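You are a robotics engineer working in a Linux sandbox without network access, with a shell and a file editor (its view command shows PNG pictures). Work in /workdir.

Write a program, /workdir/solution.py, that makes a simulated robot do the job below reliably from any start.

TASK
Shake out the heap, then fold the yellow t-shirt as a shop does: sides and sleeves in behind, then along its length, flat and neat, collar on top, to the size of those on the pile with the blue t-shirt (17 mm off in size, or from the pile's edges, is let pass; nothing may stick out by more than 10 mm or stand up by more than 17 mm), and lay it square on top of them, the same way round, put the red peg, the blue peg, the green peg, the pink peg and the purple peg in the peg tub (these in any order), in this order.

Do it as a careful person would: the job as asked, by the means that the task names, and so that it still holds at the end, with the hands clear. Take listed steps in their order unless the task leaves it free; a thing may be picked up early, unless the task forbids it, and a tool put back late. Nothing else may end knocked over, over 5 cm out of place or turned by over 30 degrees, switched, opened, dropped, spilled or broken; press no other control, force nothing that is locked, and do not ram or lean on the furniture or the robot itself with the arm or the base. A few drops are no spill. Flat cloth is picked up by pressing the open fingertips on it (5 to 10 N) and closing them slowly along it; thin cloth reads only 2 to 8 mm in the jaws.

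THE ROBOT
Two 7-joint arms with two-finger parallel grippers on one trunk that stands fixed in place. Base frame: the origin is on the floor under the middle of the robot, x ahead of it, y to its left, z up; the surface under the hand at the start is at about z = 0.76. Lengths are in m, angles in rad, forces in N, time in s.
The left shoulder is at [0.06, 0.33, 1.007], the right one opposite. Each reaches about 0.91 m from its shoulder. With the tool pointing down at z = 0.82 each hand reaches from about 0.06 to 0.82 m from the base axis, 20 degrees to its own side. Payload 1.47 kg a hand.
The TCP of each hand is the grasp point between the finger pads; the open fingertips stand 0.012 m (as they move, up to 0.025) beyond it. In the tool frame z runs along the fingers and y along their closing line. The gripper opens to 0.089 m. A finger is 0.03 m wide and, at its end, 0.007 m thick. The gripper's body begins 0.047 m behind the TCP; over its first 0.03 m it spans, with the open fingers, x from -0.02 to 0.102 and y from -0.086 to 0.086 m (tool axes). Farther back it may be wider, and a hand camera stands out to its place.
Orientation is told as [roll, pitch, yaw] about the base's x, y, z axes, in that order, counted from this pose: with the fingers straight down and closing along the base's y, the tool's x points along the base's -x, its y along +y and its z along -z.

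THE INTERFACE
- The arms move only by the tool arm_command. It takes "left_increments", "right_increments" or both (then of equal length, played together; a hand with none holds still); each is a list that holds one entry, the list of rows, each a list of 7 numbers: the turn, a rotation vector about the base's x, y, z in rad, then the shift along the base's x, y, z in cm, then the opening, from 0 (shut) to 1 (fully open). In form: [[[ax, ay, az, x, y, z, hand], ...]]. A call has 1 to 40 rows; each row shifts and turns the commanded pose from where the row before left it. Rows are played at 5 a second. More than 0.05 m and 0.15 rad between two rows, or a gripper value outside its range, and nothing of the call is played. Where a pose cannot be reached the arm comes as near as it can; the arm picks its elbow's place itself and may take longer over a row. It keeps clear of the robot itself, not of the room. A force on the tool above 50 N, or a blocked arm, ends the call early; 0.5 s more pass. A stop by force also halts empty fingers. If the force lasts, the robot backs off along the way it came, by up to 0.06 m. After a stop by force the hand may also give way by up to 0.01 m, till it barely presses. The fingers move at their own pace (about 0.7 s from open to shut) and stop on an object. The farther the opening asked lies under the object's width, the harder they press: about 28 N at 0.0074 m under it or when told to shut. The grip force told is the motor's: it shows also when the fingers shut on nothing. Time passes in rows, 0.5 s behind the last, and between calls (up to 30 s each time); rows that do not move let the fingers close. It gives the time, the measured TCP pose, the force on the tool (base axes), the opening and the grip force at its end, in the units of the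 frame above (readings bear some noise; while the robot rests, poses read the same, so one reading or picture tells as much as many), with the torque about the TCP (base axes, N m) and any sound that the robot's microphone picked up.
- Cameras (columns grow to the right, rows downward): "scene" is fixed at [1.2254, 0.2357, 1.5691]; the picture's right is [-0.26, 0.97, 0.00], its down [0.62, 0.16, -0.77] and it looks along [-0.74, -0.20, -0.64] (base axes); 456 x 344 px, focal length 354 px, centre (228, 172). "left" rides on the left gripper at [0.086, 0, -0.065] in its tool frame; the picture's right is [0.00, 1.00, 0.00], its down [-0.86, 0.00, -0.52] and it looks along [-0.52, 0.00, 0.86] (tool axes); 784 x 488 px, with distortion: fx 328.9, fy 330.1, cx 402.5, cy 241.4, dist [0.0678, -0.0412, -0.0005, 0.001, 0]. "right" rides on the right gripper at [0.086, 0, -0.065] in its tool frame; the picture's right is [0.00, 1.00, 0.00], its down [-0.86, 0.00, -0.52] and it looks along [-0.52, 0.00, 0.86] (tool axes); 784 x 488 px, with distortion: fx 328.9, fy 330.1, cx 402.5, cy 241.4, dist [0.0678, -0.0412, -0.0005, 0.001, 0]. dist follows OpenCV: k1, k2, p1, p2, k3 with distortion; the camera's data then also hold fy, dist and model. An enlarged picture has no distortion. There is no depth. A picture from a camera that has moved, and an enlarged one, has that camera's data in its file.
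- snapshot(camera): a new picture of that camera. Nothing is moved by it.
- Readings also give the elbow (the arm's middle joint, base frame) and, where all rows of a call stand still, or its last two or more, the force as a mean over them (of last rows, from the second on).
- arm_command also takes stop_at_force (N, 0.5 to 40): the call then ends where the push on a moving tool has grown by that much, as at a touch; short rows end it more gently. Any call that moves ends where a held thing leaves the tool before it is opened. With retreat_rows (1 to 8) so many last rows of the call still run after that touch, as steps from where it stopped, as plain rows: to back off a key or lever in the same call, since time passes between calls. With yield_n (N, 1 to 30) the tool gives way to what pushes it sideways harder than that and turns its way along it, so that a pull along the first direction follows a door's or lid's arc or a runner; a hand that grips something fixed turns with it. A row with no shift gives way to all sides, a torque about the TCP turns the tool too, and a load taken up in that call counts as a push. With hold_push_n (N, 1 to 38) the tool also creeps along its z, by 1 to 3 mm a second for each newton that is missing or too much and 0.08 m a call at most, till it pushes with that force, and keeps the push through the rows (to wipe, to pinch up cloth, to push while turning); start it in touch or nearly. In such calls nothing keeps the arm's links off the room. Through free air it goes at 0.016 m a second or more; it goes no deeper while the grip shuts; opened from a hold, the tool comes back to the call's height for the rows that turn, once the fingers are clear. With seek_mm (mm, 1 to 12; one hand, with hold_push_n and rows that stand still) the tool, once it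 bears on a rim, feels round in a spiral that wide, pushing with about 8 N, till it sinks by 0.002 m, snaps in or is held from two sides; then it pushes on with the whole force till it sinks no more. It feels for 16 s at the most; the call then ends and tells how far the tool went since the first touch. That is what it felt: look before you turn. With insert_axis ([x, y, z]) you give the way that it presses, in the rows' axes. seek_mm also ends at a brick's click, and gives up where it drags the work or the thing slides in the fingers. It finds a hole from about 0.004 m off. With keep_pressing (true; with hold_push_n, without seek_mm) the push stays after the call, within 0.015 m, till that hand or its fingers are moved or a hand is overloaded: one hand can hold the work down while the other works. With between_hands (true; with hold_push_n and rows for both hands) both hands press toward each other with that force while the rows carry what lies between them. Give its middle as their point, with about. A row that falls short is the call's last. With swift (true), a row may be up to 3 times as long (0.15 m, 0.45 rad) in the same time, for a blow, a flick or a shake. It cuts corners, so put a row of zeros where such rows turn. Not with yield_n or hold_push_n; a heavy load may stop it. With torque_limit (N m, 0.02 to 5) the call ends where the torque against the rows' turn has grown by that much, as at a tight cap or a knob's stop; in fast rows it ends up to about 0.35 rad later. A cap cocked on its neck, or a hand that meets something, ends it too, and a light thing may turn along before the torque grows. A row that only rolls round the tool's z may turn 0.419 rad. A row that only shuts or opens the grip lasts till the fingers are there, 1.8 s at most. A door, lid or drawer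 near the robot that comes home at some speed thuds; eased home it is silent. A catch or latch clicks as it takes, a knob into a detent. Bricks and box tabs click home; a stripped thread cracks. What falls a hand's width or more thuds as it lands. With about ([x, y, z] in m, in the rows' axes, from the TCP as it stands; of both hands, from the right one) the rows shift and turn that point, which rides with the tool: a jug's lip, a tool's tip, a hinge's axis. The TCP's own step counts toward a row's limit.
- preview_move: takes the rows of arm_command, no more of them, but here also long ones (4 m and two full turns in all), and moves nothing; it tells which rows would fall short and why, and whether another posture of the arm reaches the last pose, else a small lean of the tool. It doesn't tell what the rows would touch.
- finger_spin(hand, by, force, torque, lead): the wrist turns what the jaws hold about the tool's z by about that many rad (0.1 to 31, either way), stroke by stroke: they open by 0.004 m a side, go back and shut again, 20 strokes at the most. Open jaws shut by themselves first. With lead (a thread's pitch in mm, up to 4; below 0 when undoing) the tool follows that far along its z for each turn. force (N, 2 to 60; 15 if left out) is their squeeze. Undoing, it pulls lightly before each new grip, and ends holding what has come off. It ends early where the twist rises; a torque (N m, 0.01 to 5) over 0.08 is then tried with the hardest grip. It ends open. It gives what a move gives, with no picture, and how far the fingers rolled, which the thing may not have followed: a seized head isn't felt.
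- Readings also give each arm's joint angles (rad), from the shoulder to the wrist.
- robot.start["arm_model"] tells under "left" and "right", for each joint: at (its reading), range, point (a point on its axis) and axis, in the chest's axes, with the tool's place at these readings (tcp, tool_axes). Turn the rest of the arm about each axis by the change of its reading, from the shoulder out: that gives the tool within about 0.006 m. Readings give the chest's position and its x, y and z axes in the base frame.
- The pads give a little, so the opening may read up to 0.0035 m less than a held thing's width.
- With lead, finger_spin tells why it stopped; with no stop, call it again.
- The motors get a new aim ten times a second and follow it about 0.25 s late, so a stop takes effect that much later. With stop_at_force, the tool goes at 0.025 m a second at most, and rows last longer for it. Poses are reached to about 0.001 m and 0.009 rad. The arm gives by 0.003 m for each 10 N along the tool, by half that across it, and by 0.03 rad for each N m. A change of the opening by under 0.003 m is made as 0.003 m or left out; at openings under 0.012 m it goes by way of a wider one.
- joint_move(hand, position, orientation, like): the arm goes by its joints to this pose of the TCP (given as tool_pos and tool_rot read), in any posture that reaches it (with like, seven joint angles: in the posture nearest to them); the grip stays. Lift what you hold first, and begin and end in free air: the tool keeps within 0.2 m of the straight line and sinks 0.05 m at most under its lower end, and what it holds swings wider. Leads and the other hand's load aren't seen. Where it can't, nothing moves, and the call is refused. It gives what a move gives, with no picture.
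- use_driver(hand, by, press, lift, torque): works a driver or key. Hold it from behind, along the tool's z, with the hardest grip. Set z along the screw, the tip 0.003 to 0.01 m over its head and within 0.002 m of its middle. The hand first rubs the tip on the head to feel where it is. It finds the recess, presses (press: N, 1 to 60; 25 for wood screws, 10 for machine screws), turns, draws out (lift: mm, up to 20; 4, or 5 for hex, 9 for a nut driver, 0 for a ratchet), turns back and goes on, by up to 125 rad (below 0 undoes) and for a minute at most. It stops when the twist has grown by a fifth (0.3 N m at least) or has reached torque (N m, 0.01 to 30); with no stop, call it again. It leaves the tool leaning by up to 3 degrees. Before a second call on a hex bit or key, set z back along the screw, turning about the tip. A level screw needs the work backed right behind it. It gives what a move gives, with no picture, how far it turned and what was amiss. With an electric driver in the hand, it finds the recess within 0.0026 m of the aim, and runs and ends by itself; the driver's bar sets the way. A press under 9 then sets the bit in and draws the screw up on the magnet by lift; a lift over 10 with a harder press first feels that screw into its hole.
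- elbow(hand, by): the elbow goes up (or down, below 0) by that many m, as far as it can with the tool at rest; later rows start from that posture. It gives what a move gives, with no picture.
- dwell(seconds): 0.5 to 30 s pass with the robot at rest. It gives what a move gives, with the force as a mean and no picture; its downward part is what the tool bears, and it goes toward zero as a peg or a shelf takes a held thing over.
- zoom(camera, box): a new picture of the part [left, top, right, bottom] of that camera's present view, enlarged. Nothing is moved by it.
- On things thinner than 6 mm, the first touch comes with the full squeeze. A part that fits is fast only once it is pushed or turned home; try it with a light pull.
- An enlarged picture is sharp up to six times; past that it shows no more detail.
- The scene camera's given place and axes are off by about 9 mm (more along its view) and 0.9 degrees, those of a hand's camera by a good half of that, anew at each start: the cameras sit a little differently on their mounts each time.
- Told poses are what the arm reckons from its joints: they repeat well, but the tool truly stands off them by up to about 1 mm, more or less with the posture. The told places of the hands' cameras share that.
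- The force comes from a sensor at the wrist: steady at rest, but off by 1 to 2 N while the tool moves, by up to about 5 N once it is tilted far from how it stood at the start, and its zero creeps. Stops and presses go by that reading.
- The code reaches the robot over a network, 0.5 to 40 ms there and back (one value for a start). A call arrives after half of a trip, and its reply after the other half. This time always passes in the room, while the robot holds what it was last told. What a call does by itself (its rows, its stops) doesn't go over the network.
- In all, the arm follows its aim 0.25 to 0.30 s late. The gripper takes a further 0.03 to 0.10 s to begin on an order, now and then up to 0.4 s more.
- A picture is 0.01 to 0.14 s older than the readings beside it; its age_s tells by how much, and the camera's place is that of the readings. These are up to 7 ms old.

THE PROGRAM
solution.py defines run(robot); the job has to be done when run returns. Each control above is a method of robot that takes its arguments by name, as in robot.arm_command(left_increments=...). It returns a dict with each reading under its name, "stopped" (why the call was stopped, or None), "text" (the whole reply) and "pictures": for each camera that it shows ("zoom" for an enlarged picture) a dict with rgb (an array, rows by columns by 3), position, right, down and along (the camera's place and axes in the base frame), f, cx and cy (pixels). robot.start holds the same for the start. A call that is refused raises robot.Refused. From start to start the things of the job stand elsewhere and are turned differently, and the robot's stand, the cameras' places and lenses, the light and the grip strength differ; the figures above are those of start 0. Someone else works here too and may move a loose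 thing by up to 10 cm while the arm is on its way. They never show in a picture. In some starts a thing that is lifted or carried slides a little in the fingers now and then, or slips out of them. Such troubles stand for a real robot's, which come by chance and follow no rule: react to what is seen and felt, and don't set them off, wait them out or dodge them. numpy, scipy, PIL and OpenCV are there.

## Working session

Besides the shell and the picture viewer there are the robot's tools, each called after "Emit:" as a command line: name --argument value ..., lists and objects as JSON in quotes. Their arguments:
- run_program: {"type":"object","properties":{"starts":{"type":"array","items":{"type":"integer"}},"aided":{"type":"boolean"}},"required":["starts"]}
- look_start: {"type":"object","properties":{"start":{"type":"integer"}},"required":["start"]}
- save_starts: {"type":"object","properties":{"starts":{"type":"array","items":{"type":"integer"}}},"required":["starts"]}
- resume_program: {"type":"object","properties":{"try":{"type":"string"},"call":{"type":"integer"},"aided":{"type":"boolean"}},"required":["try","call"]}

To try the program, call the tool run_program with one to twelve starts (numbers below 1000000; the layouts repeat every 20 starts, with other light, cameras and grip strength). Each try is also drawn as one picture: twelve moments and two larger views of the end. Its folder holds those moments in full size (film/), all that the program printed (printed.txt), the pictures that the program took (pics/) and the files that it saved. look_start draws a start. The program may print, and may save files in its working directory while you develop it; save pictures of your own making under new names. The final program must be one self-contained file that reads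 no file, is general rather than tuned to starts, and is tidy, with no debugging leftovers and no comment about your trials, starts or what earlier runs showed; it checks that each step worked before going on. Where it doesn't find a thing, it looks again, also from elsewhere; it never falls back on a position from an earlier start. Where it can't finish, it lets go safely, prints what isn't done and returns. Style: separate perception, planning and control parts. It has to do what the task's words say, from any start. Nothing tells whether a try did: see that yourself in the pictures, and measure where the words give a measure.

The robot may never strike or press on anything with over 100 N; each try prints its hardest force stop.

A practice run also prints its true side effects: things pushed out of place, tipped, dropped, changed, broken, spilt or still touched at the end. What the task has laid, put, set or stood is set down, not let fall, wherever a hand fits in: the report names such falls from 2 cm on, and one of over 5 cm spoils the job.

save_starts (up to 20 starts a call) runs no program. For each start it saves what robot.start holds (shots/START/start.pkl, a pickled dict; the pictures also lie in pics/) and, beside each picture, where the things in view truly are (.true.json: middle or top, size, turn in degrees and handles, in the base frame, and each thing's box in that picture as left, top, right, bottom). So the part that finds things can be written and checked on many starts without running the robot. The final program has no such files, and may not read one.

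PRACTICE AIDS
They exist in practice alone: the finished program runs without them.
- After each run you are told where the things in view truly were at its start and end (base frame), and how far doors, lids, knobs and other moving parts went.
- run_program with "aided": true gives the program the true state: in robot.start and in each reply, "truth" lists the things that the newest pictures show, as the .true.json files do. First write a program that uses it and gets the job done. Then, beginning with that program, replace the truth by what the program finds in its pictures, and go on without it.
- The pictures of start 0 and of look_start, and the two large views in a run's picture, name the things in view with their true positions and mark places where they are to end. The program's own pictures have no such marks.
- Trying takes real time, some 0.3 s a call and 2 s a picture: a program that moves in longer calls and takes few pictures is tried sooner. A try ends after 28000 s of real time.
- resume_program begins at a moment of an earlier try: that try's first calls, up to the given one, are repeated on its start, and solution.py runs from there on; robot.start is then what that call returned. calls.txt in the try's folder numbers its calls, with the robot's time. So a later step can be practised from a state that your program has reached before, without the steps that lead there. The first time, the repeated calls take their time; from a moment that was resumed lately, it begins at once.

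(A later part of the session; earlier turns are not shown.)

View /tmp/a.png

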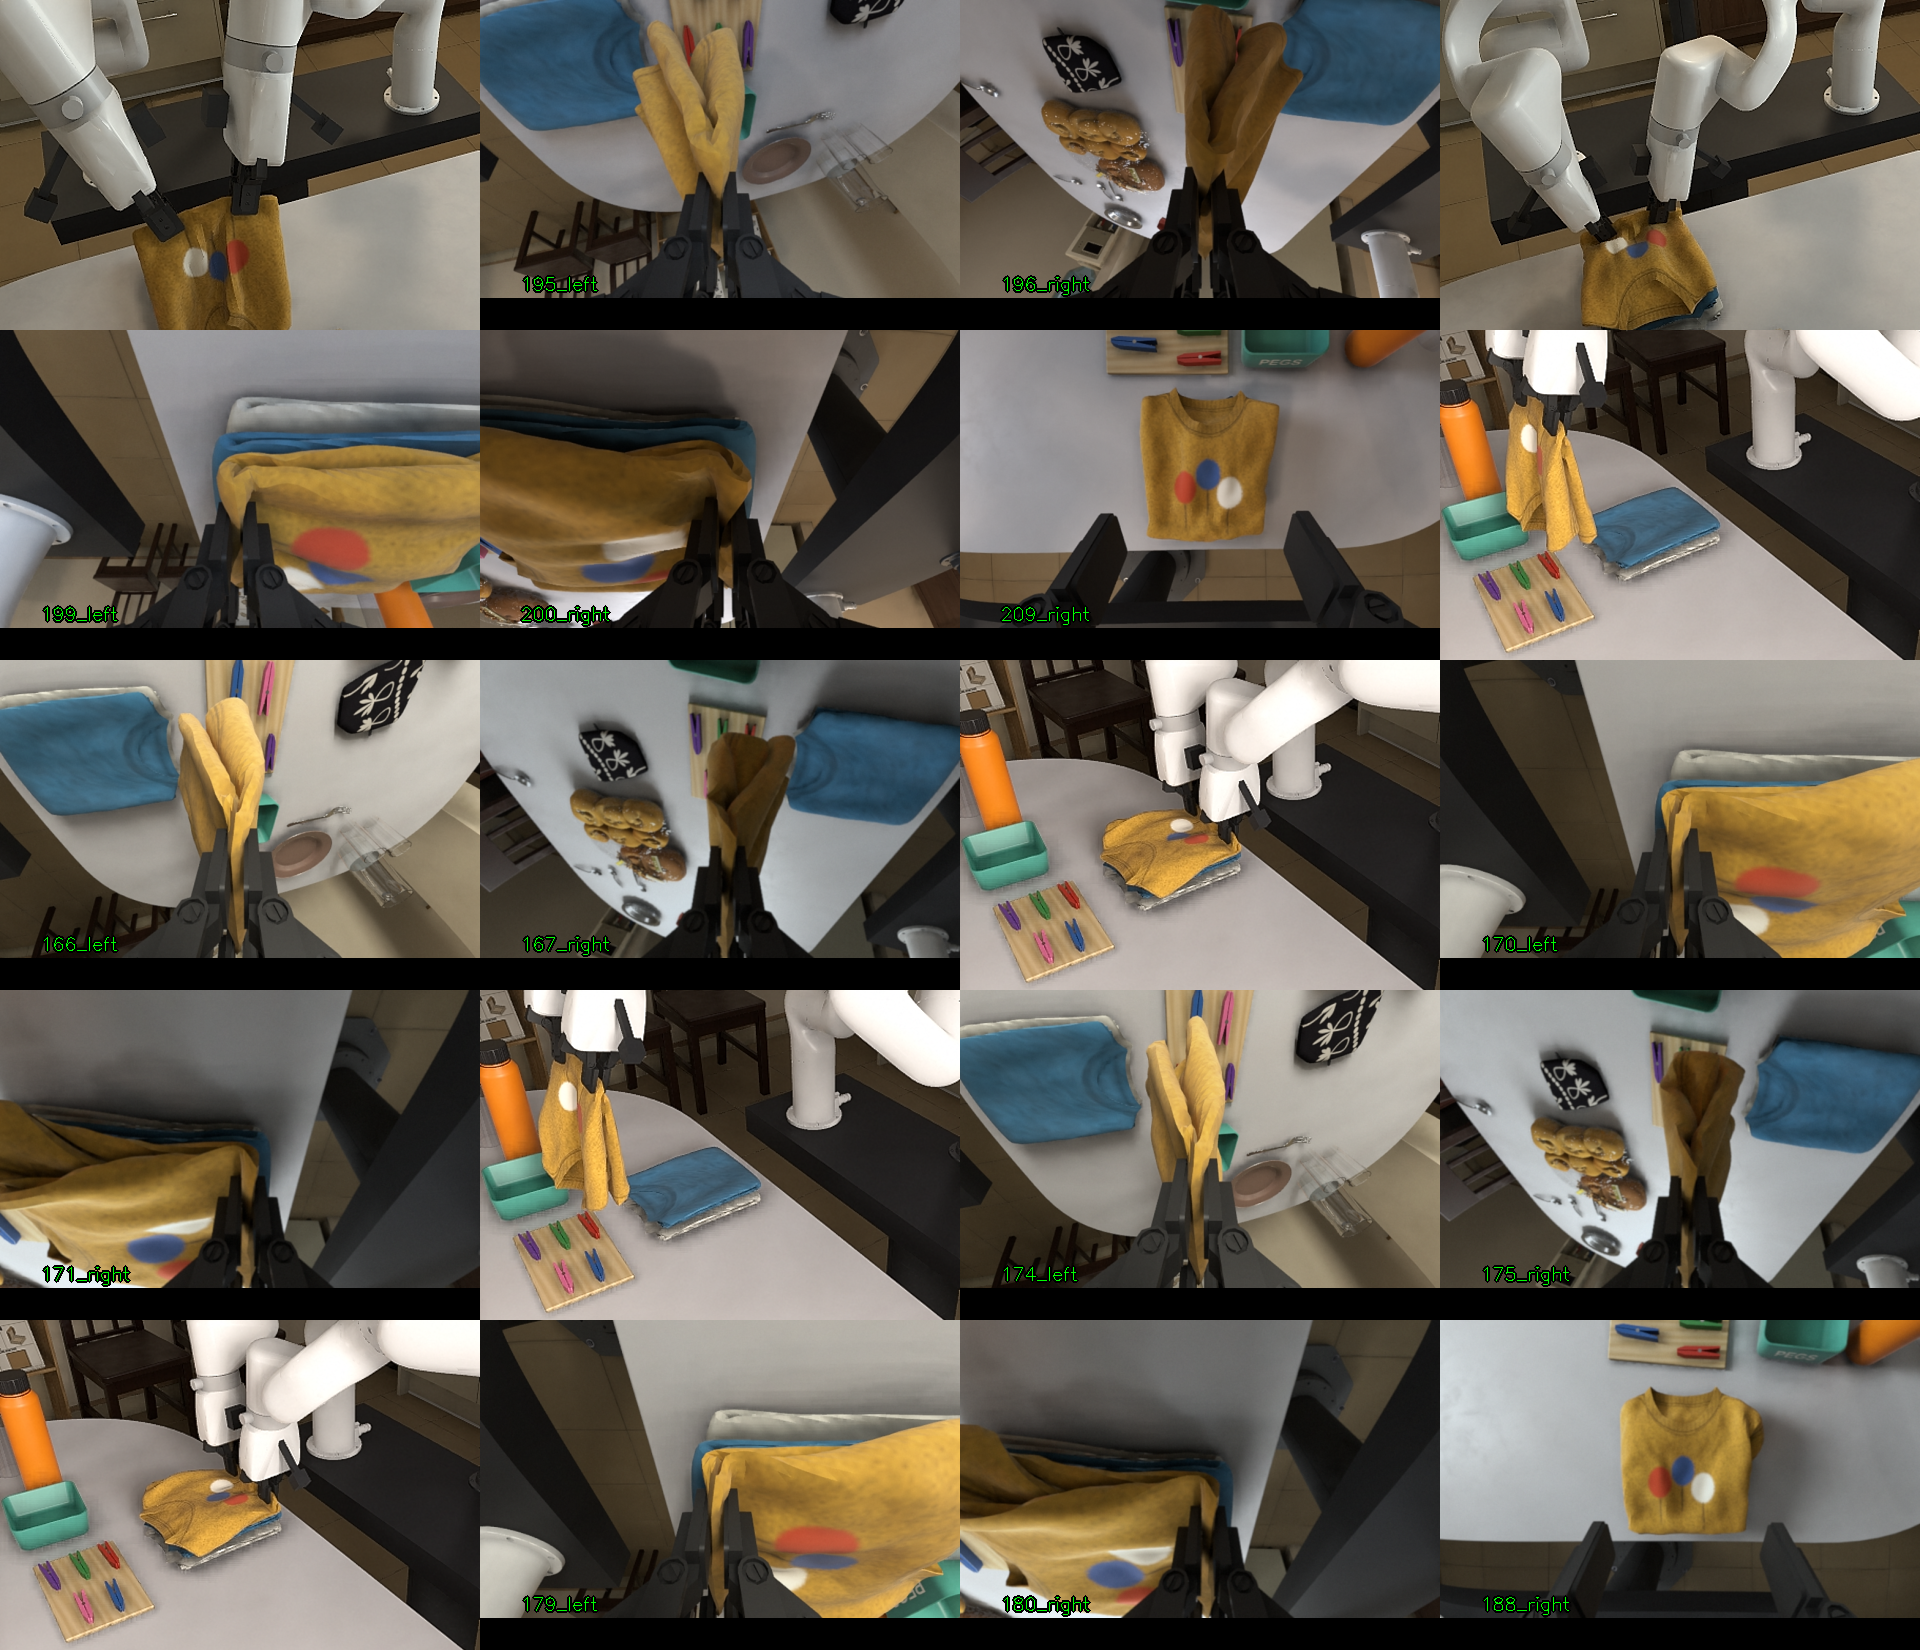

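```bash
cd /workdir; wc -l src/*.py dev/*.py; cat src/a_head.py src/b_see.py
```

```text
    66 src/a_head.py
   193 src/b_see.py
   184 src/c_shirt.py
    74 src/c_things.py
   201 src/d_plan.py
   144 src/e_plan.py
   158 src/f_move.py
    75 src/g_look.py
   298 src/h_job.py
    90 src/i_pegs.py
    16 src/z_run.py
     6 dev/ed.py
    24 dev/harness.py
    15 dev/idx.py
    31 dev/kin.py
   181 dev/lib0.py
    59 dev/lib1.py
    15 dev/main.py
    72 dev/mock.py
    16 dev/show.py
    38 dev/states.py
    36 dev/t_collar.py
    39 dev/t_mock.py
    31 dev/t_policy.py
     8 dev/tru.py
    34 dev/util.py
     5 dev/vv.py
    24 dev/x1.py
    13 dev/x2.py
    18 dev/y1.py
    72 dev/y2.py
  2236 total
"""Shake out and fold the yellow t-shirt, lay it on the pile, then put the pegs in the tub."""
import itertools
from collections import namedtuple

import cv2
import numpy as np
from scipy import ndimage
from scipy.optimize import least_squares
from scipy.spatial.transform import Rotation

TABLE_Z = 0.76
HANDS = ('left', 'right')
SIDE = {'left': 1, 'right': -1}
SHOULDER = {'left': np.array([0.06, 0.33, 1.007]), 'right': np.array([0.06, -0.33, 1.007])}
FULL_GAP = 0.089
CAMERA_MOUNT = np.array([0.086, 0.0, -0.065])
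CAMERA_TILT = 31.0
TOOL_DOWN = np.diag([-1.0, 1.0, -1.0])

# The cut of the t-shirt.
NECK_HALF = 0.053
BODY_HALF = 0.157
BODY_LENGTH = 0.43
FOLD_ANGLE = 37.0

# The other things; hues are in degrees.
PILE_HUES = (188, 222)
PILE_RIM = 0.004
TUB_HUES = (141, 180)
PEG_HUES = {'red': (353, 374), 'blue': (208, 236), 'green': (95, 138), 'pink': (318, 351), 'purple': (252, 300)}
TUB_HEIGHT = 0.05
PEG_LENGTH = 0.074


class Trouble(Exception):
    """A step did not go as planned."""


def vec(*values):
    return np.array(values, float)


def norm(v):
    return float(np.linalg.norm(v))


def unit(v):
    return np.asarray(v, float) / (norm(v) + 1e-12)


def heading(degrees):
    return vec(np.cos(np.radians(degrees)), np.sin(np.radians(degrees)))


def bearing(v):
    return float(np.degrees(np.arctan2(v[1], v[0])))


def normal(v):
    """The vector turned a quarter turn anticlockwise."""
    return vec(-v[1], v[0])


def nearest_angle(angle, reference, period=360.0):
    return reference + (angle - reference + period / 2) % period - period / 2


# ---------------------------------------------------------------- perception: cameras


class Picture:
    """A camera's picture, with the correction of its mount and its white applied."""

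    def __init__(self, data, mount=np.zeros(6), white=np.ones(3)):
        self.rgb = np.ascontiguousarray(data['rgb'], np.uint8)
        self.white = white
        axes = np.array([data['right'], data['down'], data['along']], float).T
        self.origin = np.array(data['position'], float) + axes @ mount[:3]
        self.axes = axes @ Rotation.from_rotvec(mount[3:]).as_matrix()
        self.lens = np.array([[data['f'], 0, data['cx'] - 0.5],
                              [0, data.get('fy', data['f']), data['cy'] - 0.5], [0, 0, 1]])
        self.dist = np.array(data.get('dist', np.zeros(5)), float)

    def project(self, points):
        local = (np.asarray(points, float) - self.origin) @ self.axes
        depth = np.maximum(local[..., 2], 1e-3)
        x, y = local[..., 0] / depth, local[..., 1] / depth
        r2 = x * x + y * y
        k1, k2, p1, p2, k3 = self.dist
        radial = 1 + r2 * (k1 + r2 * (k2 + r2 * k3))
        u = self.lens[0, 0] * (x * radial + 2 * p1 * x * y + p2 * (r2 + 2 * x * x)) + self.lens[0, 2]
        v = self.lens[1, 1] * (y * radial + p1 * (r2 + 2 * y * y) + 2 * p2 * x * y) + self.lens[1, 2]
        return np.where((r2 < 2.3)[..., None], np.stack([u, v], -1), -1e4)

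    def local_rays(self, pixels):
        flat = cv2.undistortPoints(np.asarray(pixels, float).reshape(-1, 1, 2), self.lens, self.dist)
        rays = np.c_[flat.reshape(-1, 2), np.ones(len(flat))]
        return rays / np.linalg.norm(rays, axis=1)[:, None]

    def sample(self, points):
        """White-balanced colours at a grid of points in the room; black outside the picture."""
        pixels = self.project(points).astype(np.float32)
        colours = cv2.remap(self.rgb, pixels[..., 0], pixels[..., 1], cv2.INTER_LINEAR)
        return (colours / self.white).astype(np.float32)


class TopView:
    """A picture redrawn on a level plane: rows run along x, columns along y."""

    def __init__(self, picture, low, high, z=TABLE_Z, step=0.001):
        self.low, self.step, self.z = np.asarray(low, float), step, z
        x, y = np.meshgrid(np.arange(low[0], high[0], step), np.arange(low[1], high[1], step), indexing='ij')
        self.points = np.dstack([x, y])
        self.colours = picture.sample(np.dstack([x, y, np.full_like(x, z)]))

    def outline(self, mask):
        """The anticlockwise outer contour of a one-piece mask, in metres."""
        contours, _ = cv2.findContours(mask.astype(np.uint8), cv2.RETR_EXTERNAL, cv2.CHAIN_APPROX_NONE)
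        points = self.low + self.step * max(contours, key=cv2.contourArea)[:, 0, ::-1]
        return points if cv2.contourArea(points.astype(np.float32), True) > 0 else points[::-1]

    def at(self, image, points):
        index = (np.asarray(points) - self.low) / self.step
        return ndimage.map_coordinates(image, np.moveaxis(index, -1, 0), order=1, mode='nearest')


def closest_approach(origin_a, rays_a, origin_b, rays_b):
    """Where pairs of unit rays come nearest: the midpoints and the signed gaps."""
    base = origin_b - origin_a
    cross = np.cross(rays_a, rays_b)
    square = np.maximum((cross ** 2).sum(-1), 1e-12)
    along_a = (np.cross(base, rays_b) * cross).sum(-1) / square
    along_b = (np.cross(base, rays_a) * cross).sum(-1) / square
    middle = (origin_a + rays_a * along_a[..., None] + origin_b + rays_b * along_b[..., None]) / 2
    return middle, (base * cross).sum(-1) / np.sqrt(square)


def calibrate_mount(shots):
    """The shift and turn of a hand camera on its mount that make its pictures of the table agree."""
    pictures = [Picture(shot) for shot in shots]
    sift = cv2.SIFT_create(nfeatures=2500, contrastThreshold=0.015)
    features = [sift.detectAndCompute(cv2.cvtColor(p.rgb, cv2.COLOR_RGB2GRAY), None) for p in pictures]
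    pairs = []
    for i, j in itertools.combinations(range(len(shots)), 2):
        if min(len(features[i][0]), len(features[j][0])) < 10:
            continue
        matches = [best for best, second in cv2.BFMatcher().knnMatch(features[i][1], features[j][1], k=2)
                   if best.distance < 0.75 * second.distance]
        if not matches:
            continue
        a, b = pictures[i], pictures[j]
        rays_a = a.local_rays([features[i][0][m.queryIdx].pt for m in matches])
        rays_b = b.local_rays([features[j][0][m.trainIdx].pt for m in matches])
        points, gaps = closest_approach(a.origin, rays_a @ a.axes.T, b.origin, rays_b @ b.axes.T)
        good = (np.abs(gaps) < 0.03) & (np.abs(points[:, 2] - TABLE_Z - 0.04) < 0.11)
        pairs.append((i, j, rays_a[good], rays_b[good]))

    def residuals(scaled):
        placed = [Picture(shot, scaled * spread) for shot in shots]
        gaps = [closest_approach(placed[i].origin, rays_a @ placed[i].axes.T,
                                 placed[j].origin, rays_b @ placed[j].axes.T)[1]
                for i, j, rays_a, rays_b in pairs]
        return np.concatenate([np.concatenate(gaps) / tolerance, scaled])

    spread = vec(0.004, 0.004, 0.004, 0.007, 0.007, 0.007)
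    scaled = np.zeros(6)
    if sum(len(pair[2]) for pair in pairs) >= 25:
        for tolerance in (0.004, 0.0015, 0.0007):
            scaled = least_squares(residuals, scaled, loss='cauchy').x
    return scaled * spread


def table_white(shot, centre):
    """The colour of the table, which is the commonest pale colour round a point of it."""
    colours = TopView(Picture(shot), centre - (0.15, 0.25), centre + (0.2, 0.25), step=0.004).colours.reshape(-1, 3)
    pale = colours[(colours.min(1) > 0.62 * colours.max(1)) & (colours.max(1) > 60)]
    bright = pale[pale[:, 1] >= np.percentile(pale[:, 1], 30)]
    return np.median(bright, 0)


# ---------------------------------------------------------------- perception: colours and shapes


def is_yellow(colours):
    red, green, blue = np.moveaxis(colours + 0.004, -1, 0)
    return (red > 0.16) & (blue < 0.72 * green) & (blue < 0.56 * red) & (green > 0.58 * red) & (green < 0.93 * red)


def is_table(colours):
    return (colours.min(-1) > 0.82 * colours.max(-1)) & (colours[..., 1] > 0.45)


def has_hue(colours, hues, saturation=0.28):
    hue, vivid, value = np.moveaxis(cv2.cvtColor(colours, cv2.COLOR_RGB2HSV), -1, 0)
    return ((hue - hues[0]) % 360 <= hues[1] - hues[0]) & (vivid > saturation) & (value > 0.1)


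def pieces(mask, least=1):
    """The connected pieces of a mask, largest first."""
    count, labels, stats, _ = cv2.connectedComponentsWithStats(mask.astype(np.uint8), connectivity=4)
    order = sorted(range(1, count), key=lambda i: -stats[i, cv2.CC_STAT_AREA])
    return [labels == i for i in order if stats[i, cv2.CC_STAT_AREA] >= least]


def opened(mask, size):
    kernel = cv2.getStructuringElement(cv2.MORPH_ELLIPSE, (size, size))
    return cv2.morphologyEx(mask.astype(np.uint8), cv2.MORPH_OPEN, kernel) > 0


def closed(mask, size):
    return ~opened(~mask, size)


class Shape:
    """One piece of a top view."""

    def __init__(self, view, mask):
        self.view = view
        self.mask = ndimage.binary_fill_holes(mask)
        self.outline = view.outline(self.mask)
        inside, outside = ndimage.distance_transform_edt(self.mask), ndimage.distance_transform_edt(~self.mask)
        self.depth = view.step * (inside - outside)
        self.area = self.mask.sum() * view.step ** 2
        self.centre = view.points[self.mask].mean(0)

    def depth_at(self, points):
        """How far points lie inside the outline; below zero outside it."""
        return self.view.at(self.depth, points)

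    def extreme(self, direction):
        return self.outline[np.argmax(self.outline @ direction)]

    def nearest(self, point):
        return self.outline[np.argmin(np.linalg.norm(self.outline - point, axis=1))]

    def within(self, tip, depth):
        """The point that far inside the shape from a point of its outline."""
        near = self.mask & (np.linalg.norm(self.view.points - tip, axis=-1) < 2 * depth)
        return tip + depth * unit(self.view.points[near].mean(0) - tip)


# ---------------------------------------------------------------- perception: the table


def find_table_edge(picture):
    """The x of the table's near edge in front of the left arm."""
    view = TopView(picture, (0.1, 0.0), (0.6, 0.45), step=0.002)
    found = pieces(opened(is_table(view.colours), 5), 5000)
    if not found:
        raise Trouble('the table is not in view')
    seen = found[0].any(0)
    return float(np.median(view.points[found[0].argmax(0)[seen], 0, 0]))


def find_free_limit(picture, edge):
    """The least y at which the table is clear of the things that stand before the right arm."""
    view = TopView(picture, (edge + 0.04, -0.3), (edge + 0.44, 0.06), TABLE_Z + 0.01, step=0.002)
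    things = pieces(opened(has_hue(view.colours, (0, 360), 0.24), 5), 500)
    return max([-0.07] + [view.points[thing][:, 1].max() for thing in things]) + 0.025
```

```bash
cd /workdir; cat src/c_shirt.py
```

```text
# ---------------------------------------------------------------- perception: the t-shirt

Collar = namedtuple('Collar', 'frame half_width neck_error shoulder_error')
Side = namedtuple('Side', 'sign tip frame clean error')
Panel = namedtuple('Panel', 'frame length width waver')


class Frame:
    """Coordinates on the shirt: s down from the middle between the neck points, t across."""

    def __init__(self, origin, down):
        self.origin, self.down, self.across = np.asarray(origin, float), unit(down), normal(unit(down))

    def at(self, s, t):
        return self.origin + np.multiply.outer(s, self.down) + np.multiply.outer(t, self.across)

    def of(self, points):
        offset = np.asarray(points) - self.origin
        return offset @ self.down, offset @ self.across


def rms(misfits):
    return float(np.sqrt(np.mean(np.minimum(np.abs(misfits), 0.012) ** 2)))


def find_cloth(picture, edge, z=TABLE_Z + 0.004):
    view = TopView(picture, (edge - 0.03, -0.45), (edge + 0.52, 0.78), z)
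    found = pieces(opened(is_yellow(view.colours), 3), 4000)
    if not found:
        raise Trouble('the yellow t-shirt is not in view')
    vivid = view.colours[..., 2] < 0.42 * view.colours[..., 0]
    return Shape(view, max(found, key=lambda piece: (piece & vivid).sum()))


def hanging_view(picture, top, across, half_width, drop):
    """The points and colours of an upright plane that hangs from a point."""
    heights, offsets = np.meshgrid(np.arange(top[2] - drop, top[2] - 0.02, 0.0015),
                                   np.arange(-half_width, half_width, 0.0015), indexing='ij')
    points = np.dstack([top[:2] + offsets[..., None] * across, heights])
    return points, picture.sample(points)


def find_low_end(picture, holder):
    """The ray from the camera to the lowest end of the cloth that hangs from a point, if that is in view."""
    points, colours = hanging_view(picture, holder, normal(unit(holder[:2] - picture.origin[:2])), 0.14, 0.62)
    heights = points[..., 2]
    found = pieces(opened(is_yellow(colours) & (colours[..., 2] < 0.45 * colours[..., 0]), 3), 150)
    if not found:
        return None
    cloth = max(found[:3], key=lambda piece: (heights[piece] - heights.min()).sum())
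    lowest = heights[cloth].min()
    end = points[cloth & (heights < lowest + 0.025)].mean(0)
    end[2] = lowest
    return unit(end - picture.origin)


def printed_area(colours, cloth):
    """How many pixels of a filled mask of the cloth show the print that is on its front."""
    marks = opened(cloth & ~is_yellow(colours) & (colours.max(-1) > 0.3), 5)
    return int(marks.sum())


def hangs_facing(picture, top, across):
    """Whether the shirt that hangs from a line shows its front to a camera."""
    _, colours = hanging_view(picture, top, across, 0.25, 0.3)
    found = pieces(opened(is_yellow(colours), 3), 2000)
    return bool(found) and printed_area(colours, ndimage.binary_fill_holes(found[0])) > 60


def lies_face_up(cloth, frame):
    s, t = frame.of(cloth.view.points)
    return printed_area(cloth.view.colours, cloth.mask & (np.abs(s - 0.15) < 0.08) & (np.abs(t) < 0.09)) > 500


def find_collar(cloth):
    """The stretch of the outline that best fits a neckline with a shoulder beside it.

    The errors are in metres; those of the shoulders are keyed by the sign of t.
    """
    share = np.linspace(-1, 1, 13)
    beyond = vec(0.006, 0.015, 0.03, 0.045, 0.06, 0.075, 0.09)
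    fall = np.interp(beyond, (0, 0.015, 0.082, 0.132), (0, 0.012, 0.046, 0.075))
    probes = vec(-0.004, 0.004)[:, None]

    def misfit(frame, half):
        def along(s, t):
            return (cloth.depth_at(frame.at(s + probes, t + 0 * probes)) - 0.85 * probes).ravel()
        return (along(0.015 * (1 - share ** 2), half * share),
                {side: along(fall, side * (half + beyond)) for side in (1, -1)})

    def cost(frame, half):
        neck, shoulders = misfit(frame, half)
        better, worse = sorted(rms(values) for values in shoulders.values())
        return 1.5 * rms(neck) + better + 0.15 * worse

    def frame_of(x):
        return Frame(x[:2], heading(np.degrees(x[2])))

    guesses = []
    outline = cloth.outline[::2]
    for i, first in enumerate(outline):
        ahead = np.roll(outline, -i, 0)[:110]
        last = ahead[np.argmax(np.linalg.norm(ahead - first, axis=1) >= 2 * NECK_HALF - 0.003)]
        if norm(last - first) > 0:
            x = vec(*(first + last) / 2, np.radians(bearing(normal(last - first))), NECK_HALF - 0.0015)
            guesses.append((cost(frame_of(x), x[3]), x))
    fits = []
    for _, x in sorted(guesses, key=lambda guess: guess[0])[:8]:
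        def residuals(x):
            neck, shoulders = misfit(frame_of(x), x[3])
            return np.r_[1.5 * neck, shoulders[1], shoulders[-1], 0.7 * (x[3] - NECK_HALF)]
        x = least_squares(residuals, x, loss='cauchy', f_scale=0.002, x_scale=(0.01, 0.01, 0.1, 0.01), max_nfev=15).x
        fits.append((cost(frame_of(x), x[3]) + max(0.0, abs(x[3] - NECK_HALF) - 0.007), x))
    x = min(fits, key=lambda fit: fit[0])[1]
    neck, shoulders = misfit(frame_of(x), x[3])
    return Collar(frame_of(x), x[3], rms(neck), {side: rms(values) for side, values in shoulders.items()})


def find_side(cloth, collar, side):
    """One side of the shirt from the shoulder to the hem corner, or None where either is not seen.

    Its frame is fitted to the hem corner; it is clean when that corner and the sleeve lie spread out.
    """
    neck = collar.frame.at(0, side * collar.half_width)
    tip = cloth.extreme(collar.frame.down + 0.8 * side * collar.frame.across)
    astray = norm(tip - collar.frame.at(BODY_LENGTH, side * BODY_HALF))
    if collar.shoulder_error[side] > 0.0033 or abs(norm(tip - neck) - 0.44) > 0.07 or astray > 0.14:
        return None
    cut = np.vstack([np.linspace((-0.15, 0), (-0.015, 0), 8), np.linspace((0, -0.015), (0, -0.09), 6)]) * (1, side)
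    angle = bearing(tip - neck) - side * bearing((BODY_LENGTH, BODY_HALF - NECK_HALF))
    fit = least_squares(lambda x: cloth.depth_at(Frame(x[:2], heading(x[2])).at(*cut.T)), vec(*tip, angle),
                        loss='soft_l1', f_scale=0.003, x_scale=(0.01, 0.01, 5), max_nfev=25)
    corner = Frame(fit.x[:2], heading(fit.x[2]))
    sleeve = collar.frame.at(vec(0.10, 0.13, 0.15), side * vec(0.17, 0.205, 0.18))
    clean = (rms(fit.fun) < 0.0025 and corner.down @ collar.frame.down > 0.88
             and abs(norm(corner.origin - neck) - 0.445) < 0.03 and cloth.depth_at(sleeve).min() > 0)
    return Side(side, tip, Frame(corner.at(-BODY_LENGTH, -side * BODY_HALF), corner.down), clean, rms(fit.fun))


def fit_edge(shape, frame, side, first, last):
    """The line t(s) of the outline on one side between two values of s, and its worst departure from that."""
    s, t = frame.of(shape.outline)
    chosen = (s > first) & (s < last) & (side * t > 0.03)
    if chosen.sum() < 20:
        raise Trouble('an edge of the t-shirt is not in view')
    line = np.polyfit(s[chosen], t[chosen], 1)
    return line, float(np.abs(t[chosen] - np.polyval(line, s[chosen])).max())


def fit_panel(shape, down):
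    """The place and size of a shirt with its sides folded in, from a rough idea of its direction."""
    frame = Frame(shape.centre, down)
    for _ in range(3):
        s = frame.of(shape.outline)[0]
        edges = [fit_edge(shape, frame, side, s.min() + 0.055, s.max() - 0.025) for side in (1, -1)]
        slope, offset = (edges[0][0] + edges[1][0]) / 2
        frame = Frame(frame.at(0, offset), frame.down + slope * frame.across)
    s, t = frame.of(shape.outline)
    return Panel(Frame(frame.at(s.min(), 0), frame.down), np.ptp(s) + shape.view.step,
                 np.ptp(t) + shape.view.step, max(edge[1] for edge in edges))


def find_hem(cloth):
    """The shirt's frame from its hem, where that lies straight with both corners free; else None."""
    corners = cv2.approxPolyDP((cloth.outline * 1000).astype(np.float32), 6, True)[:, 0] / 1000
    cut = np.vstack([np.linspace((0, -0.9), (0, 0.9), 11), np.linspace((-0.02, 1), (-0.13, 1), 6),
                     np.linspace((-0.02, -1), (-0.13, -1), 6)])

    def misfit(x):
        return cloth.depth_at(Frame(x[:2], heading(x[2])).at(cut[:, 0], cut[:, 1] * x[3]))

    guesses = [vec(*(first + last) / 2, bearing(last - first) - 90, norm(last - first) / 2)
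               for first, last in itertools.permutations(corners, 2) if 0.24 < norm(last - first) < 0.35]
    fits = [least_squares(misfit, x, loss='soft_l1', f_scale=0.003, x_scale=(0.01, 0.01, 5, 0.01), max_nfev=20)
            for x in sorted(guesses, key=lambda x: rms(misfit(x)))[:6]]
    for fit in sorted(fits, key=lambda fit: rms(fit.fun)):
        frame = Frame(fit.x[:2] - BODY_LENGTH * heading(fit.x[2]), heading(fit.x[2]))
        beyond = frame.of(cloth.outline)[0].max() - BODY_LENGTH
        if rms(fit.fun) < 0.0065 and 0.13 < fit.x[3] < 0.175 and beyond < 0.025:
            note('   hem', rms(fit.fun), fit.x[3])
            return frame
    return None
```

```bash
cd /workdir; cat src/d_plan.py src/e_plan.py
```

```text
# ---------------------------------------------------------------- planning: poses
# A pose is a vector: TCP (3), lean as a rotation vector (3), unwrapped yaw (1), finger gap (1).

Pinch = namedtuple('Pinch', 'pose shift')


def azimuth(hand, position):
    return bearing(np.asarray(position)[:2] - SHOULDER[hand][:2])


def free_yaw(hand, position):
    """The yaw in the middle of the wrist's range: the camera faces away from the shoulder."""
    return azimuth(hand, position) + 180 * SIDE[hand]


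def make_pose(position, yaw, gap, tilt=0.0, toward=0.0):
    """The fingers lean by tilt from straight down toward a bearing."""
    return np.r_[position, np.radians(tilt) * heading(toward - 90), 0.0, np.radians(yaw), gap]


def turned_pose(position, turn, near_yaw, gap):
    """The pose for a rotation from straight down, with its yaw unwrapped toward a given one."""
    down = vec(0, 0, -1)
    along = turn.apply(down)
    lean = unit(np.cross(down, along)) * np.arccos(np.clip(along @ down, -1, 1))
    yaw = nearest_angle((Rotation.from_rotvec(-lean) * turn).as_rotvec()[2], near_yaw, 2 * np.pi)
    return np.r_[position, lean, yaw, gap]


def tool_axes(pose):
    return (Rotation.from_rotvec(pose[3:6]) * Rotation.from_euler('z', pose[6])).as_matrix() @ TOOL_DOWN


def altered(pose, shift=(0, 0, 0), gap=None):
    return np.r_[pose[:3] + shift, pose[3:7], pose[7] if gap is None else gap]


def finger_length(gap):
    """How far the fingertips stand beyond the TCP."""
    return 0.025 - 0.013 * (gap / FULL_GAP) ** 2


def stretch(hand, pose):
    """The distance from the shoulder to the wrist; the arm is straight at 0.649."""
    along = tool_axes(pose)[:, 2]
    flange = pose[:3] - 0.247 * along - SHOULDER[hand]
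    return norm(flange - 0.076 * unit(flange - (flange @ along) * along))


def reaching(hand, position, yaw, gap, toward=None, limit=0.615, tilts=range(0, 86)):
    """The most upright pose at a position that the arm reaches with ease."""
    toward = azimuth(hand, position) if toward is None else toward
    poses = []
    for tilt in tilts:
        poses.append(make_pose(position, yaw, gap, tilt, toward))
        if stretch(hand, poses[-1]) <= limit:
            return poses[-1]
    return min(poses, key=lambda pose: stretch(hand, pose))


def camera_pose(camera, yaw, tilt=CAMERA_TILT, gap=FULL_GAP):
    """The pose that puts the hand's camera at a point; with the default tilt it looks straight down."""
    pose = make_pose(camera, yaw, gap, tilt, yaw + 180)
    return altered(pose, -tool_axes(pose) @ CAMERA_MOUNT)


def touching(centre, z, yaw, gap, tilt, toward):
    """The pose with both fingertips on a surface about a point; leaning fingers touch with a corner."""
    pose = make_pose(vec(*centre, z + 0.013 * np.sin(np.radians(tilt))), yaw, gap, tilt, toward)
    return altered(pose, -tool_axes(pose)[:, 2] * finger_length(gap))


def plan_pinch(hand, centre, yaw, gap, z=TABLE_Z, anchor=(0, 0)):
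    """A pinch about a point, as upright and as near to a yaw as the reach allows.

    With an anchor, the finger that lies in that direction stays put and the other does all the travel.
    """
    options = itertools.product((0, 15, -15, 30, -30, 45, -45), range(36))
    for skew, tilt in sorted(options, key=lambda option: 0.4 * abs(option[0]) + option[1]):
        toward = nearest_angle(yaw + skew, azimuth(hand, centre), 180)
        pose = touching(centre + 0.008 * min(1, tilt / 10) * heading(toward), z, yaw + skew, gap, tilt, toward)
        if stretch(hand, altered(pose, (0, 0, 0.02))) <= 0.635:
            return Pinch(pose, vec(*anchor, 0) * (gap - 0.004) / 2)
    raise Trouble(f'the {hand} hand cannot reach the cloth')


class LineHold:
    """Both hands hold the ends of a line on the cloth, the fingers closing across it.

    The line's angle is the bearing from the right hand to the left one.
    """

    def __init__(self, ends, final_centre, final_angle):
        self.set_ends(ends)
        places = [(self.centre, self.angle), (final_centre, final_angle)]

        def cost(twists):
            strain = max(abs(angle + twist - free_yaw(hand, self.tip(hand, centre, angle)))
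                         for hand, twist in zip(HANDS, twists) for centre, angle in places)
            cameras_meet = self.span < 0.25 and twists[0] % 360 == 0 and twists[1] % 360 != 0
            return strain + 500 * cameras_meet

        self.twist = dict(zip(HANDS, min(itertools.product(range(-540, 541, 180), repeat=2), key=cost)))

    def set_ends(self, ends):
        self.ends = ends
        self.centre = (ends['left'] + ends['right']) / 2
        self.span = norm(ends['left'] - ends['right'])
        self.angle = nearest_angle(bearing(ends['left'] - ends['right']), 90)

    def tip(self, hand, centre, angle):
        return centre + SIDE[hand] * self.span / 2 * heading(angle)

    def pinches(self, gap, anchor):
        return {hand: plan_pinch(hand, self.ends[hand], self.angle + self.twist[hand], gap, anchor=anchor)
                for hand in HANDS}

    def poses(self, centre, angle, z):
        """The hands with their fingertips on the line, each leaning as little as its reach allows."""
        poses = {}
        for hand in HANDS:
            tip = vec(*self.tip(hand, centre, angle), z)
            for tilt in range(76):
                pose = make_pose(tip, angle + self.twist[hand], 0, tilt, azimuth(hand, tip))
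                poses[hand] = altered(pose, -tool_axes(pose)[:, 2] * finger_length(0))
                if stretch(hand, poses[hand]) <= 0.625:
                    break
        return poses

    def path(self, stations):
        """Waypoints for both hands through stations of (centre, angle, fingertip height)."""
        fine = [vec(*stations[0][0], *stations[0][1:])]
        for centre, angle, z in stations[1:]:
            first, last = fine[-1], vec(*centre, angle, z)
            count = int(max(abs(last[2] - first[2]) / 15, norm((last - first)[[0, 1, 3]]) / 0.12)) + 1
            fine += [first + (last - first) * (i + 1) / count for i in range(count)]
        pairs = [self.poses(station[:2], station[2], station[3]) for station in fine]
        return {hand: [pair[hand] for pair in pairs] for hand in HANDS}


class CloseHold(LineHold):
    """A hold on a short line: the cameras face outward and the hands lean apart.

    They keep that lean and only swing about the line, so that the cloth between them stays straight.
    """

    def __init__(self, ends):
        self.set_ends(ends)
        self.twist = {'left': 180, 'right': -360}
        self.splay = np.degrees(np.arcsin(max(0.0, 0.14 - self.span) / 0.18))
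        self.least_pitch = 0

    def inward(self, hand, angle):
        return angle + 90 + 90 * SIDE[hand]

    def pinches(self, gap, anchor):
        poses = {hand: touching(self.ends[hand], TABLE_Z, self.angle + self.twist[hand], gap, self.splay,
                                self.inward(hand, self.angle)) for hand in HANDS}
        note('   close', self.splay, [round(stretch(hand, altered(pose, (0, 0, 0.02))), 3) for hand, pose in poses.items()])
        if max(stretch(hand, altered(pose, (0, 0, 0.02))) for hand, pose in poses.items()) > 0.645:
            raise Trouble('the hands cannot reach the cloth side by side')
        return {hand: Pinch(pose, np.zeros(3)) for hand, pose in poses.items()}

    def poses(self, centre, angle, z):
        for pitch in range(self.least_pitch, 76):
            poses = {}
            for hand in HANDS:
                yaw = np.radians(angle + self.twist[hand])
                turn = (Rotation.from_rotvec(np.radians(-pitch) * vec(*heading(angle), 0))
                        * Rotation.from_rotvec(np.radians(self.splay) * vec(*heading(self.inward(hand, angle) - 90), 0))
                        * Rotation.from_euler('z', yaw))
                pose = turned_pose(vec(*self.tip(hand, centre, angle), z), turn, yaw, 0)
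                poses[hand] = altered(pose, -tool_axes(pose)[:, 2] * finger_length(0))
            if max(stretch(hand, pose) for hand, pose in poses.items()) <= 0.63:
                break
        return poses


def interpolate(starts, waypoints, step, turn):
    """Rows of poses that take each hand through its waypoints, the hands keeping time."""
    rows = {hand: [] for hand in waypoints}
    current = {hand: starts[hand] for hand in waypoints}
    for targets in zip(*waypoints.values()):
        changes = {hand: target - current[hand] for hand, target in zip(waypoints, targets)}
        count = max(max(norm(c[:3]) / step, (norm(c[3:6]) + abs(c[6])) / turn) for c in changes.values())
        count = max(1, int(np.ceil(count - 1e-6)))
        for hand, change in changes.items():
            rows[hand] += [altered(current[hand] + change * (i + 1) / count, gap=current[hand][7] + change[7])
                           for i in range(count)]
            current[hand] = rows[hand][-1]
    return rows


def hover(hand, pose, height):
    """A pose above another, drawn toward the shoulder if the arm would be overstretched."""
    above = altered(pose, (0, 0, height))
    while stretch(hand, above) > 0.635:
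        above[:2] -= 0.003 * heading(azimuth(hand, above))
    return above



# ---------------------------------------------------------------- planning: the t-shirt

Lay = namedtuple('Lay', 'end angle way')


def awkwardness(ends):
    """How hard it is for the hands to take two points: too far to reach, or one hand under the other arm."""
    cost = 0.0
    for hand, other in (HANDS, HANDS[::-1]):
        arm = ends[other] - SHOULDER[other][:2]
        offset = ends[hand] - SHOULDER[other][:2]
        clearance = norm(offset - arm * np.clip(offset @ arm / (arm @ arm), 0, 1))
        reach = norm(ends[hand] - SHOULDER[hand][:2])
        cost += max(0.0, 0.22 - clearance) + max(0.0, reach - 0.72) * 0.6 + max(0.0, reach - 0.8) * 3
    return cost + max(0.0, ends['right'][1] - ends['left'][1]) * 0.5


def share_out(first, second):
    """Gives two points to the two hands."""
    return min(({'left': first, 'right': second}, {'left': second, 'right': first}), key=awkwardness)


def handiest(holds):
    """Of some pairs of ends, the one that the hands take most easily, if they can take any."""
    return min((ends for ends in holds if awkwardness(ends) < 0.16), key=awkwardness, default=None)


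def plan_lay(edge, limit, forward, width, angle):
    """Where to end trailing the shirt sideways, collar to the left, as near as the free part of the table lets it lie.

    The shirt trails behind the hands by its width, which go away from the robot if forward is 1.
    """
    way = forward * heading(angle - 90)
    body = [(0.228, 0.0), (0.228, width - 0.18), (0.1, width), (-0.205, width - 0.08), (-0.205, 0.0)]
    offsets = np.array([along * heading(angle) - behind * way for along, behind in body])
    x = max(0.01 - offsets[:, 0].min(), 0.07)
    return Lay(vec(edge + x, limit - offsets[:, 1].min()), angle, way)


def hem_corner(cloth, frame, sign):
    return cloth.within(cloth.extreme(frame.down + 0.8 * sign * frame.across), 0.028)


def plan_hem_hold(cloth, frame):
    return handiest([share_out(*(hem_corner(cloth, frame, sign) for sign in (1, -1)))])


def plan_side_hold(cloth, frame, signs):
    """A shoulder for the left hand, and the hem corner below it for the right."""
    holds = []
    for sign in signs:
        spots = np.array([frame.at(s, sign * t) for t in (0.1, 0.085, 0.07) for s in np.arange(0.03, 0.1, 0.002)])
        inside = spots[cloth.depth_at(spots) > 0.018]
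        if len(inside):
            holds.append({'left': inside[0], 'right': hem_corner(cloth, frame, sign)})
    return handiest(holds)


def plan_corner_hold(cloth):
    """The corner that has trailed farthest behind the shirt, with one of the ends that it was held by."""
    near, right, left = (cloth.within(cloth.extreme(way), 0.028) for way in ((-1, 0), (0.3, -1), (0.3, 1)))
    for ends in ({'left': near, 'right': right}, {'left': left, 'right': near}):
        if norm(ends['left'] - ends['right']) > 0.2 and handiest([ends]):
            return ends
    return None


def plan_first_fold(collar, sides, width):
    """The ends of the line along which a side that lies spread out is folded in, and the way to that side."""
    options = [({'left': collar.frame.at(0.048, side.sign * (collar.half_width - NECK_HALF + width / 2 - 0.002)),
                 'right': side.frame.at(BODY_LENGTH - 0.022, side.sign * (width / 2 - 0.004))},
                side.sign * side.frame.across) for side in sides if side.clean]
    return min((option for option in options if handiest(option[:1])), key=lambda option: awkwardness(option[0]),
               default=None)


def plan_second_fold(cloth, collar, sides, width):
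    """The same for the other side, measured from the first fold; None unless that fold is straight and in place."""
    for side in sides:
        hem = side.frame.at(BODY_LENGTH, 0)
        frame = Frame(collar.frame.origin, hem - collar.frame.origin)
        length = norm(hem - frame.origin)
        line, waver = fit_edge(cloth, frame, -side.sign, 0.06, length - 0.015)
        folds = -side.sign * np.polyval(line, (0.048, length - 0.022))
        note('   half', side.clean, side.error, 'length', length, 'folds', folds, 'waver', waver)
        if side.clean and waver < 0.008 and abs(folds[0] - width / 2) < 0.01 and abs(folds[1] - width / 2) < 0.014:
            return ({'left': frame.at(0.048, side.sign * (width - 0.002 - folds[0])),
                     'right': frame.at(length - 0.022, side.sign * (width - 0.003 - folds[1]))},
                    side.sign * frame.across)
    return None


def plan_length_fold(cloth, collar, pile):
    """The ends of the line across the folded strip; None unless the strip is straight and as wide as the pile."""
    strip = fit_panel(cloth, cloth.centre - collar.frame.origin)
    note('   strip', strip.length, strip.width, strip.waver, strip.frame.of(collar.frame.origin))
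    if (abs(strip.width + 0.004 - pile.width) > 0.014 or strip.waver > 0.008 or abs(strip.length - BODY_LENGTH) > 0.03
            or abs(strip.frame.of(collar.frame.origin)[1]) > 0.013):
        return None
    s = pile.length
    edges = {hand: np.polyval(fit_edge(cloth, strip.frame, -SIDE[hand], s - 0.04, s + 0.04)[0], s) for hand in HANDS}
    return {hand: strip.frame.at(s, edges[hand] + VAR['inset'] * SIDE[hand]) for hand in HANDS}


def plan_pick_up(cloth, frame, laid, turn):
    """A point to lift the shirt by: a sleeve if its frame is known, else a tip that stands out.

    A shirt that has been laid out is not taken again by the ends that it was held by.
    """
    if frame:
        ways = [sign * frame.across - 0.3 * frame.down for sign in (1, -1)]
    else:
        ways = [heading(angle) for angle in (range(140, 221, 20) if laid else range(0, 360, 20))]
    tips = [cloth.extreme(way) for way in ways]
    tips = [tip for tip in tips if norm(tip - SHOULDER['left'][:2]) < 0.76] or tips
    tips.sort(key=lambda tip: tip[0] if laid else -norm(tip - cloth.centre))
    apart = [tip for tip in tips if norm(tip - tips[0]) > 0.1]
    return cloth.within(apart[0] if turn % 2 and apart else tips[0], 0.022)


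def misfit_on_pile(cloth, pile):
    """By how much the shirt's outline passes each edge of the pile: collar, fold and the two sides."""
    s, t = pile.frame.of(cloth.outline)
    return vec(-s.min(), s.max() - pile.length, t.max() - pile.width / 2, -t.min() - pile.width / 2)


# ---------------------------------------------------------------- planning: the pegs


def peg_pose(centre, angle, z, gap):
    """The right hand's pose with its fingertips at a height, closing across a peg."""
    return reaching('right', vec(*centre, z + finger_length(gap)), nearest_angle(angle, -115, 180), gap, limit=0.63)


def is_in_tub(tub, point):
    return np.abs(Frame(tub.centre, heading(tub.angle)).of(point)).max() < tub.width / 2


def place_in_tub(tub, count):
    """Where the next peg goes, and which way it lies: three side by side, the others on top."""
    angle = nearest_angle(tub.angle, 90, 90)
    return tub.centre + (-0.025, 0.025, 0.0, -0.012, 0.012)[count % 5] * heading(angle - 90), angle
```

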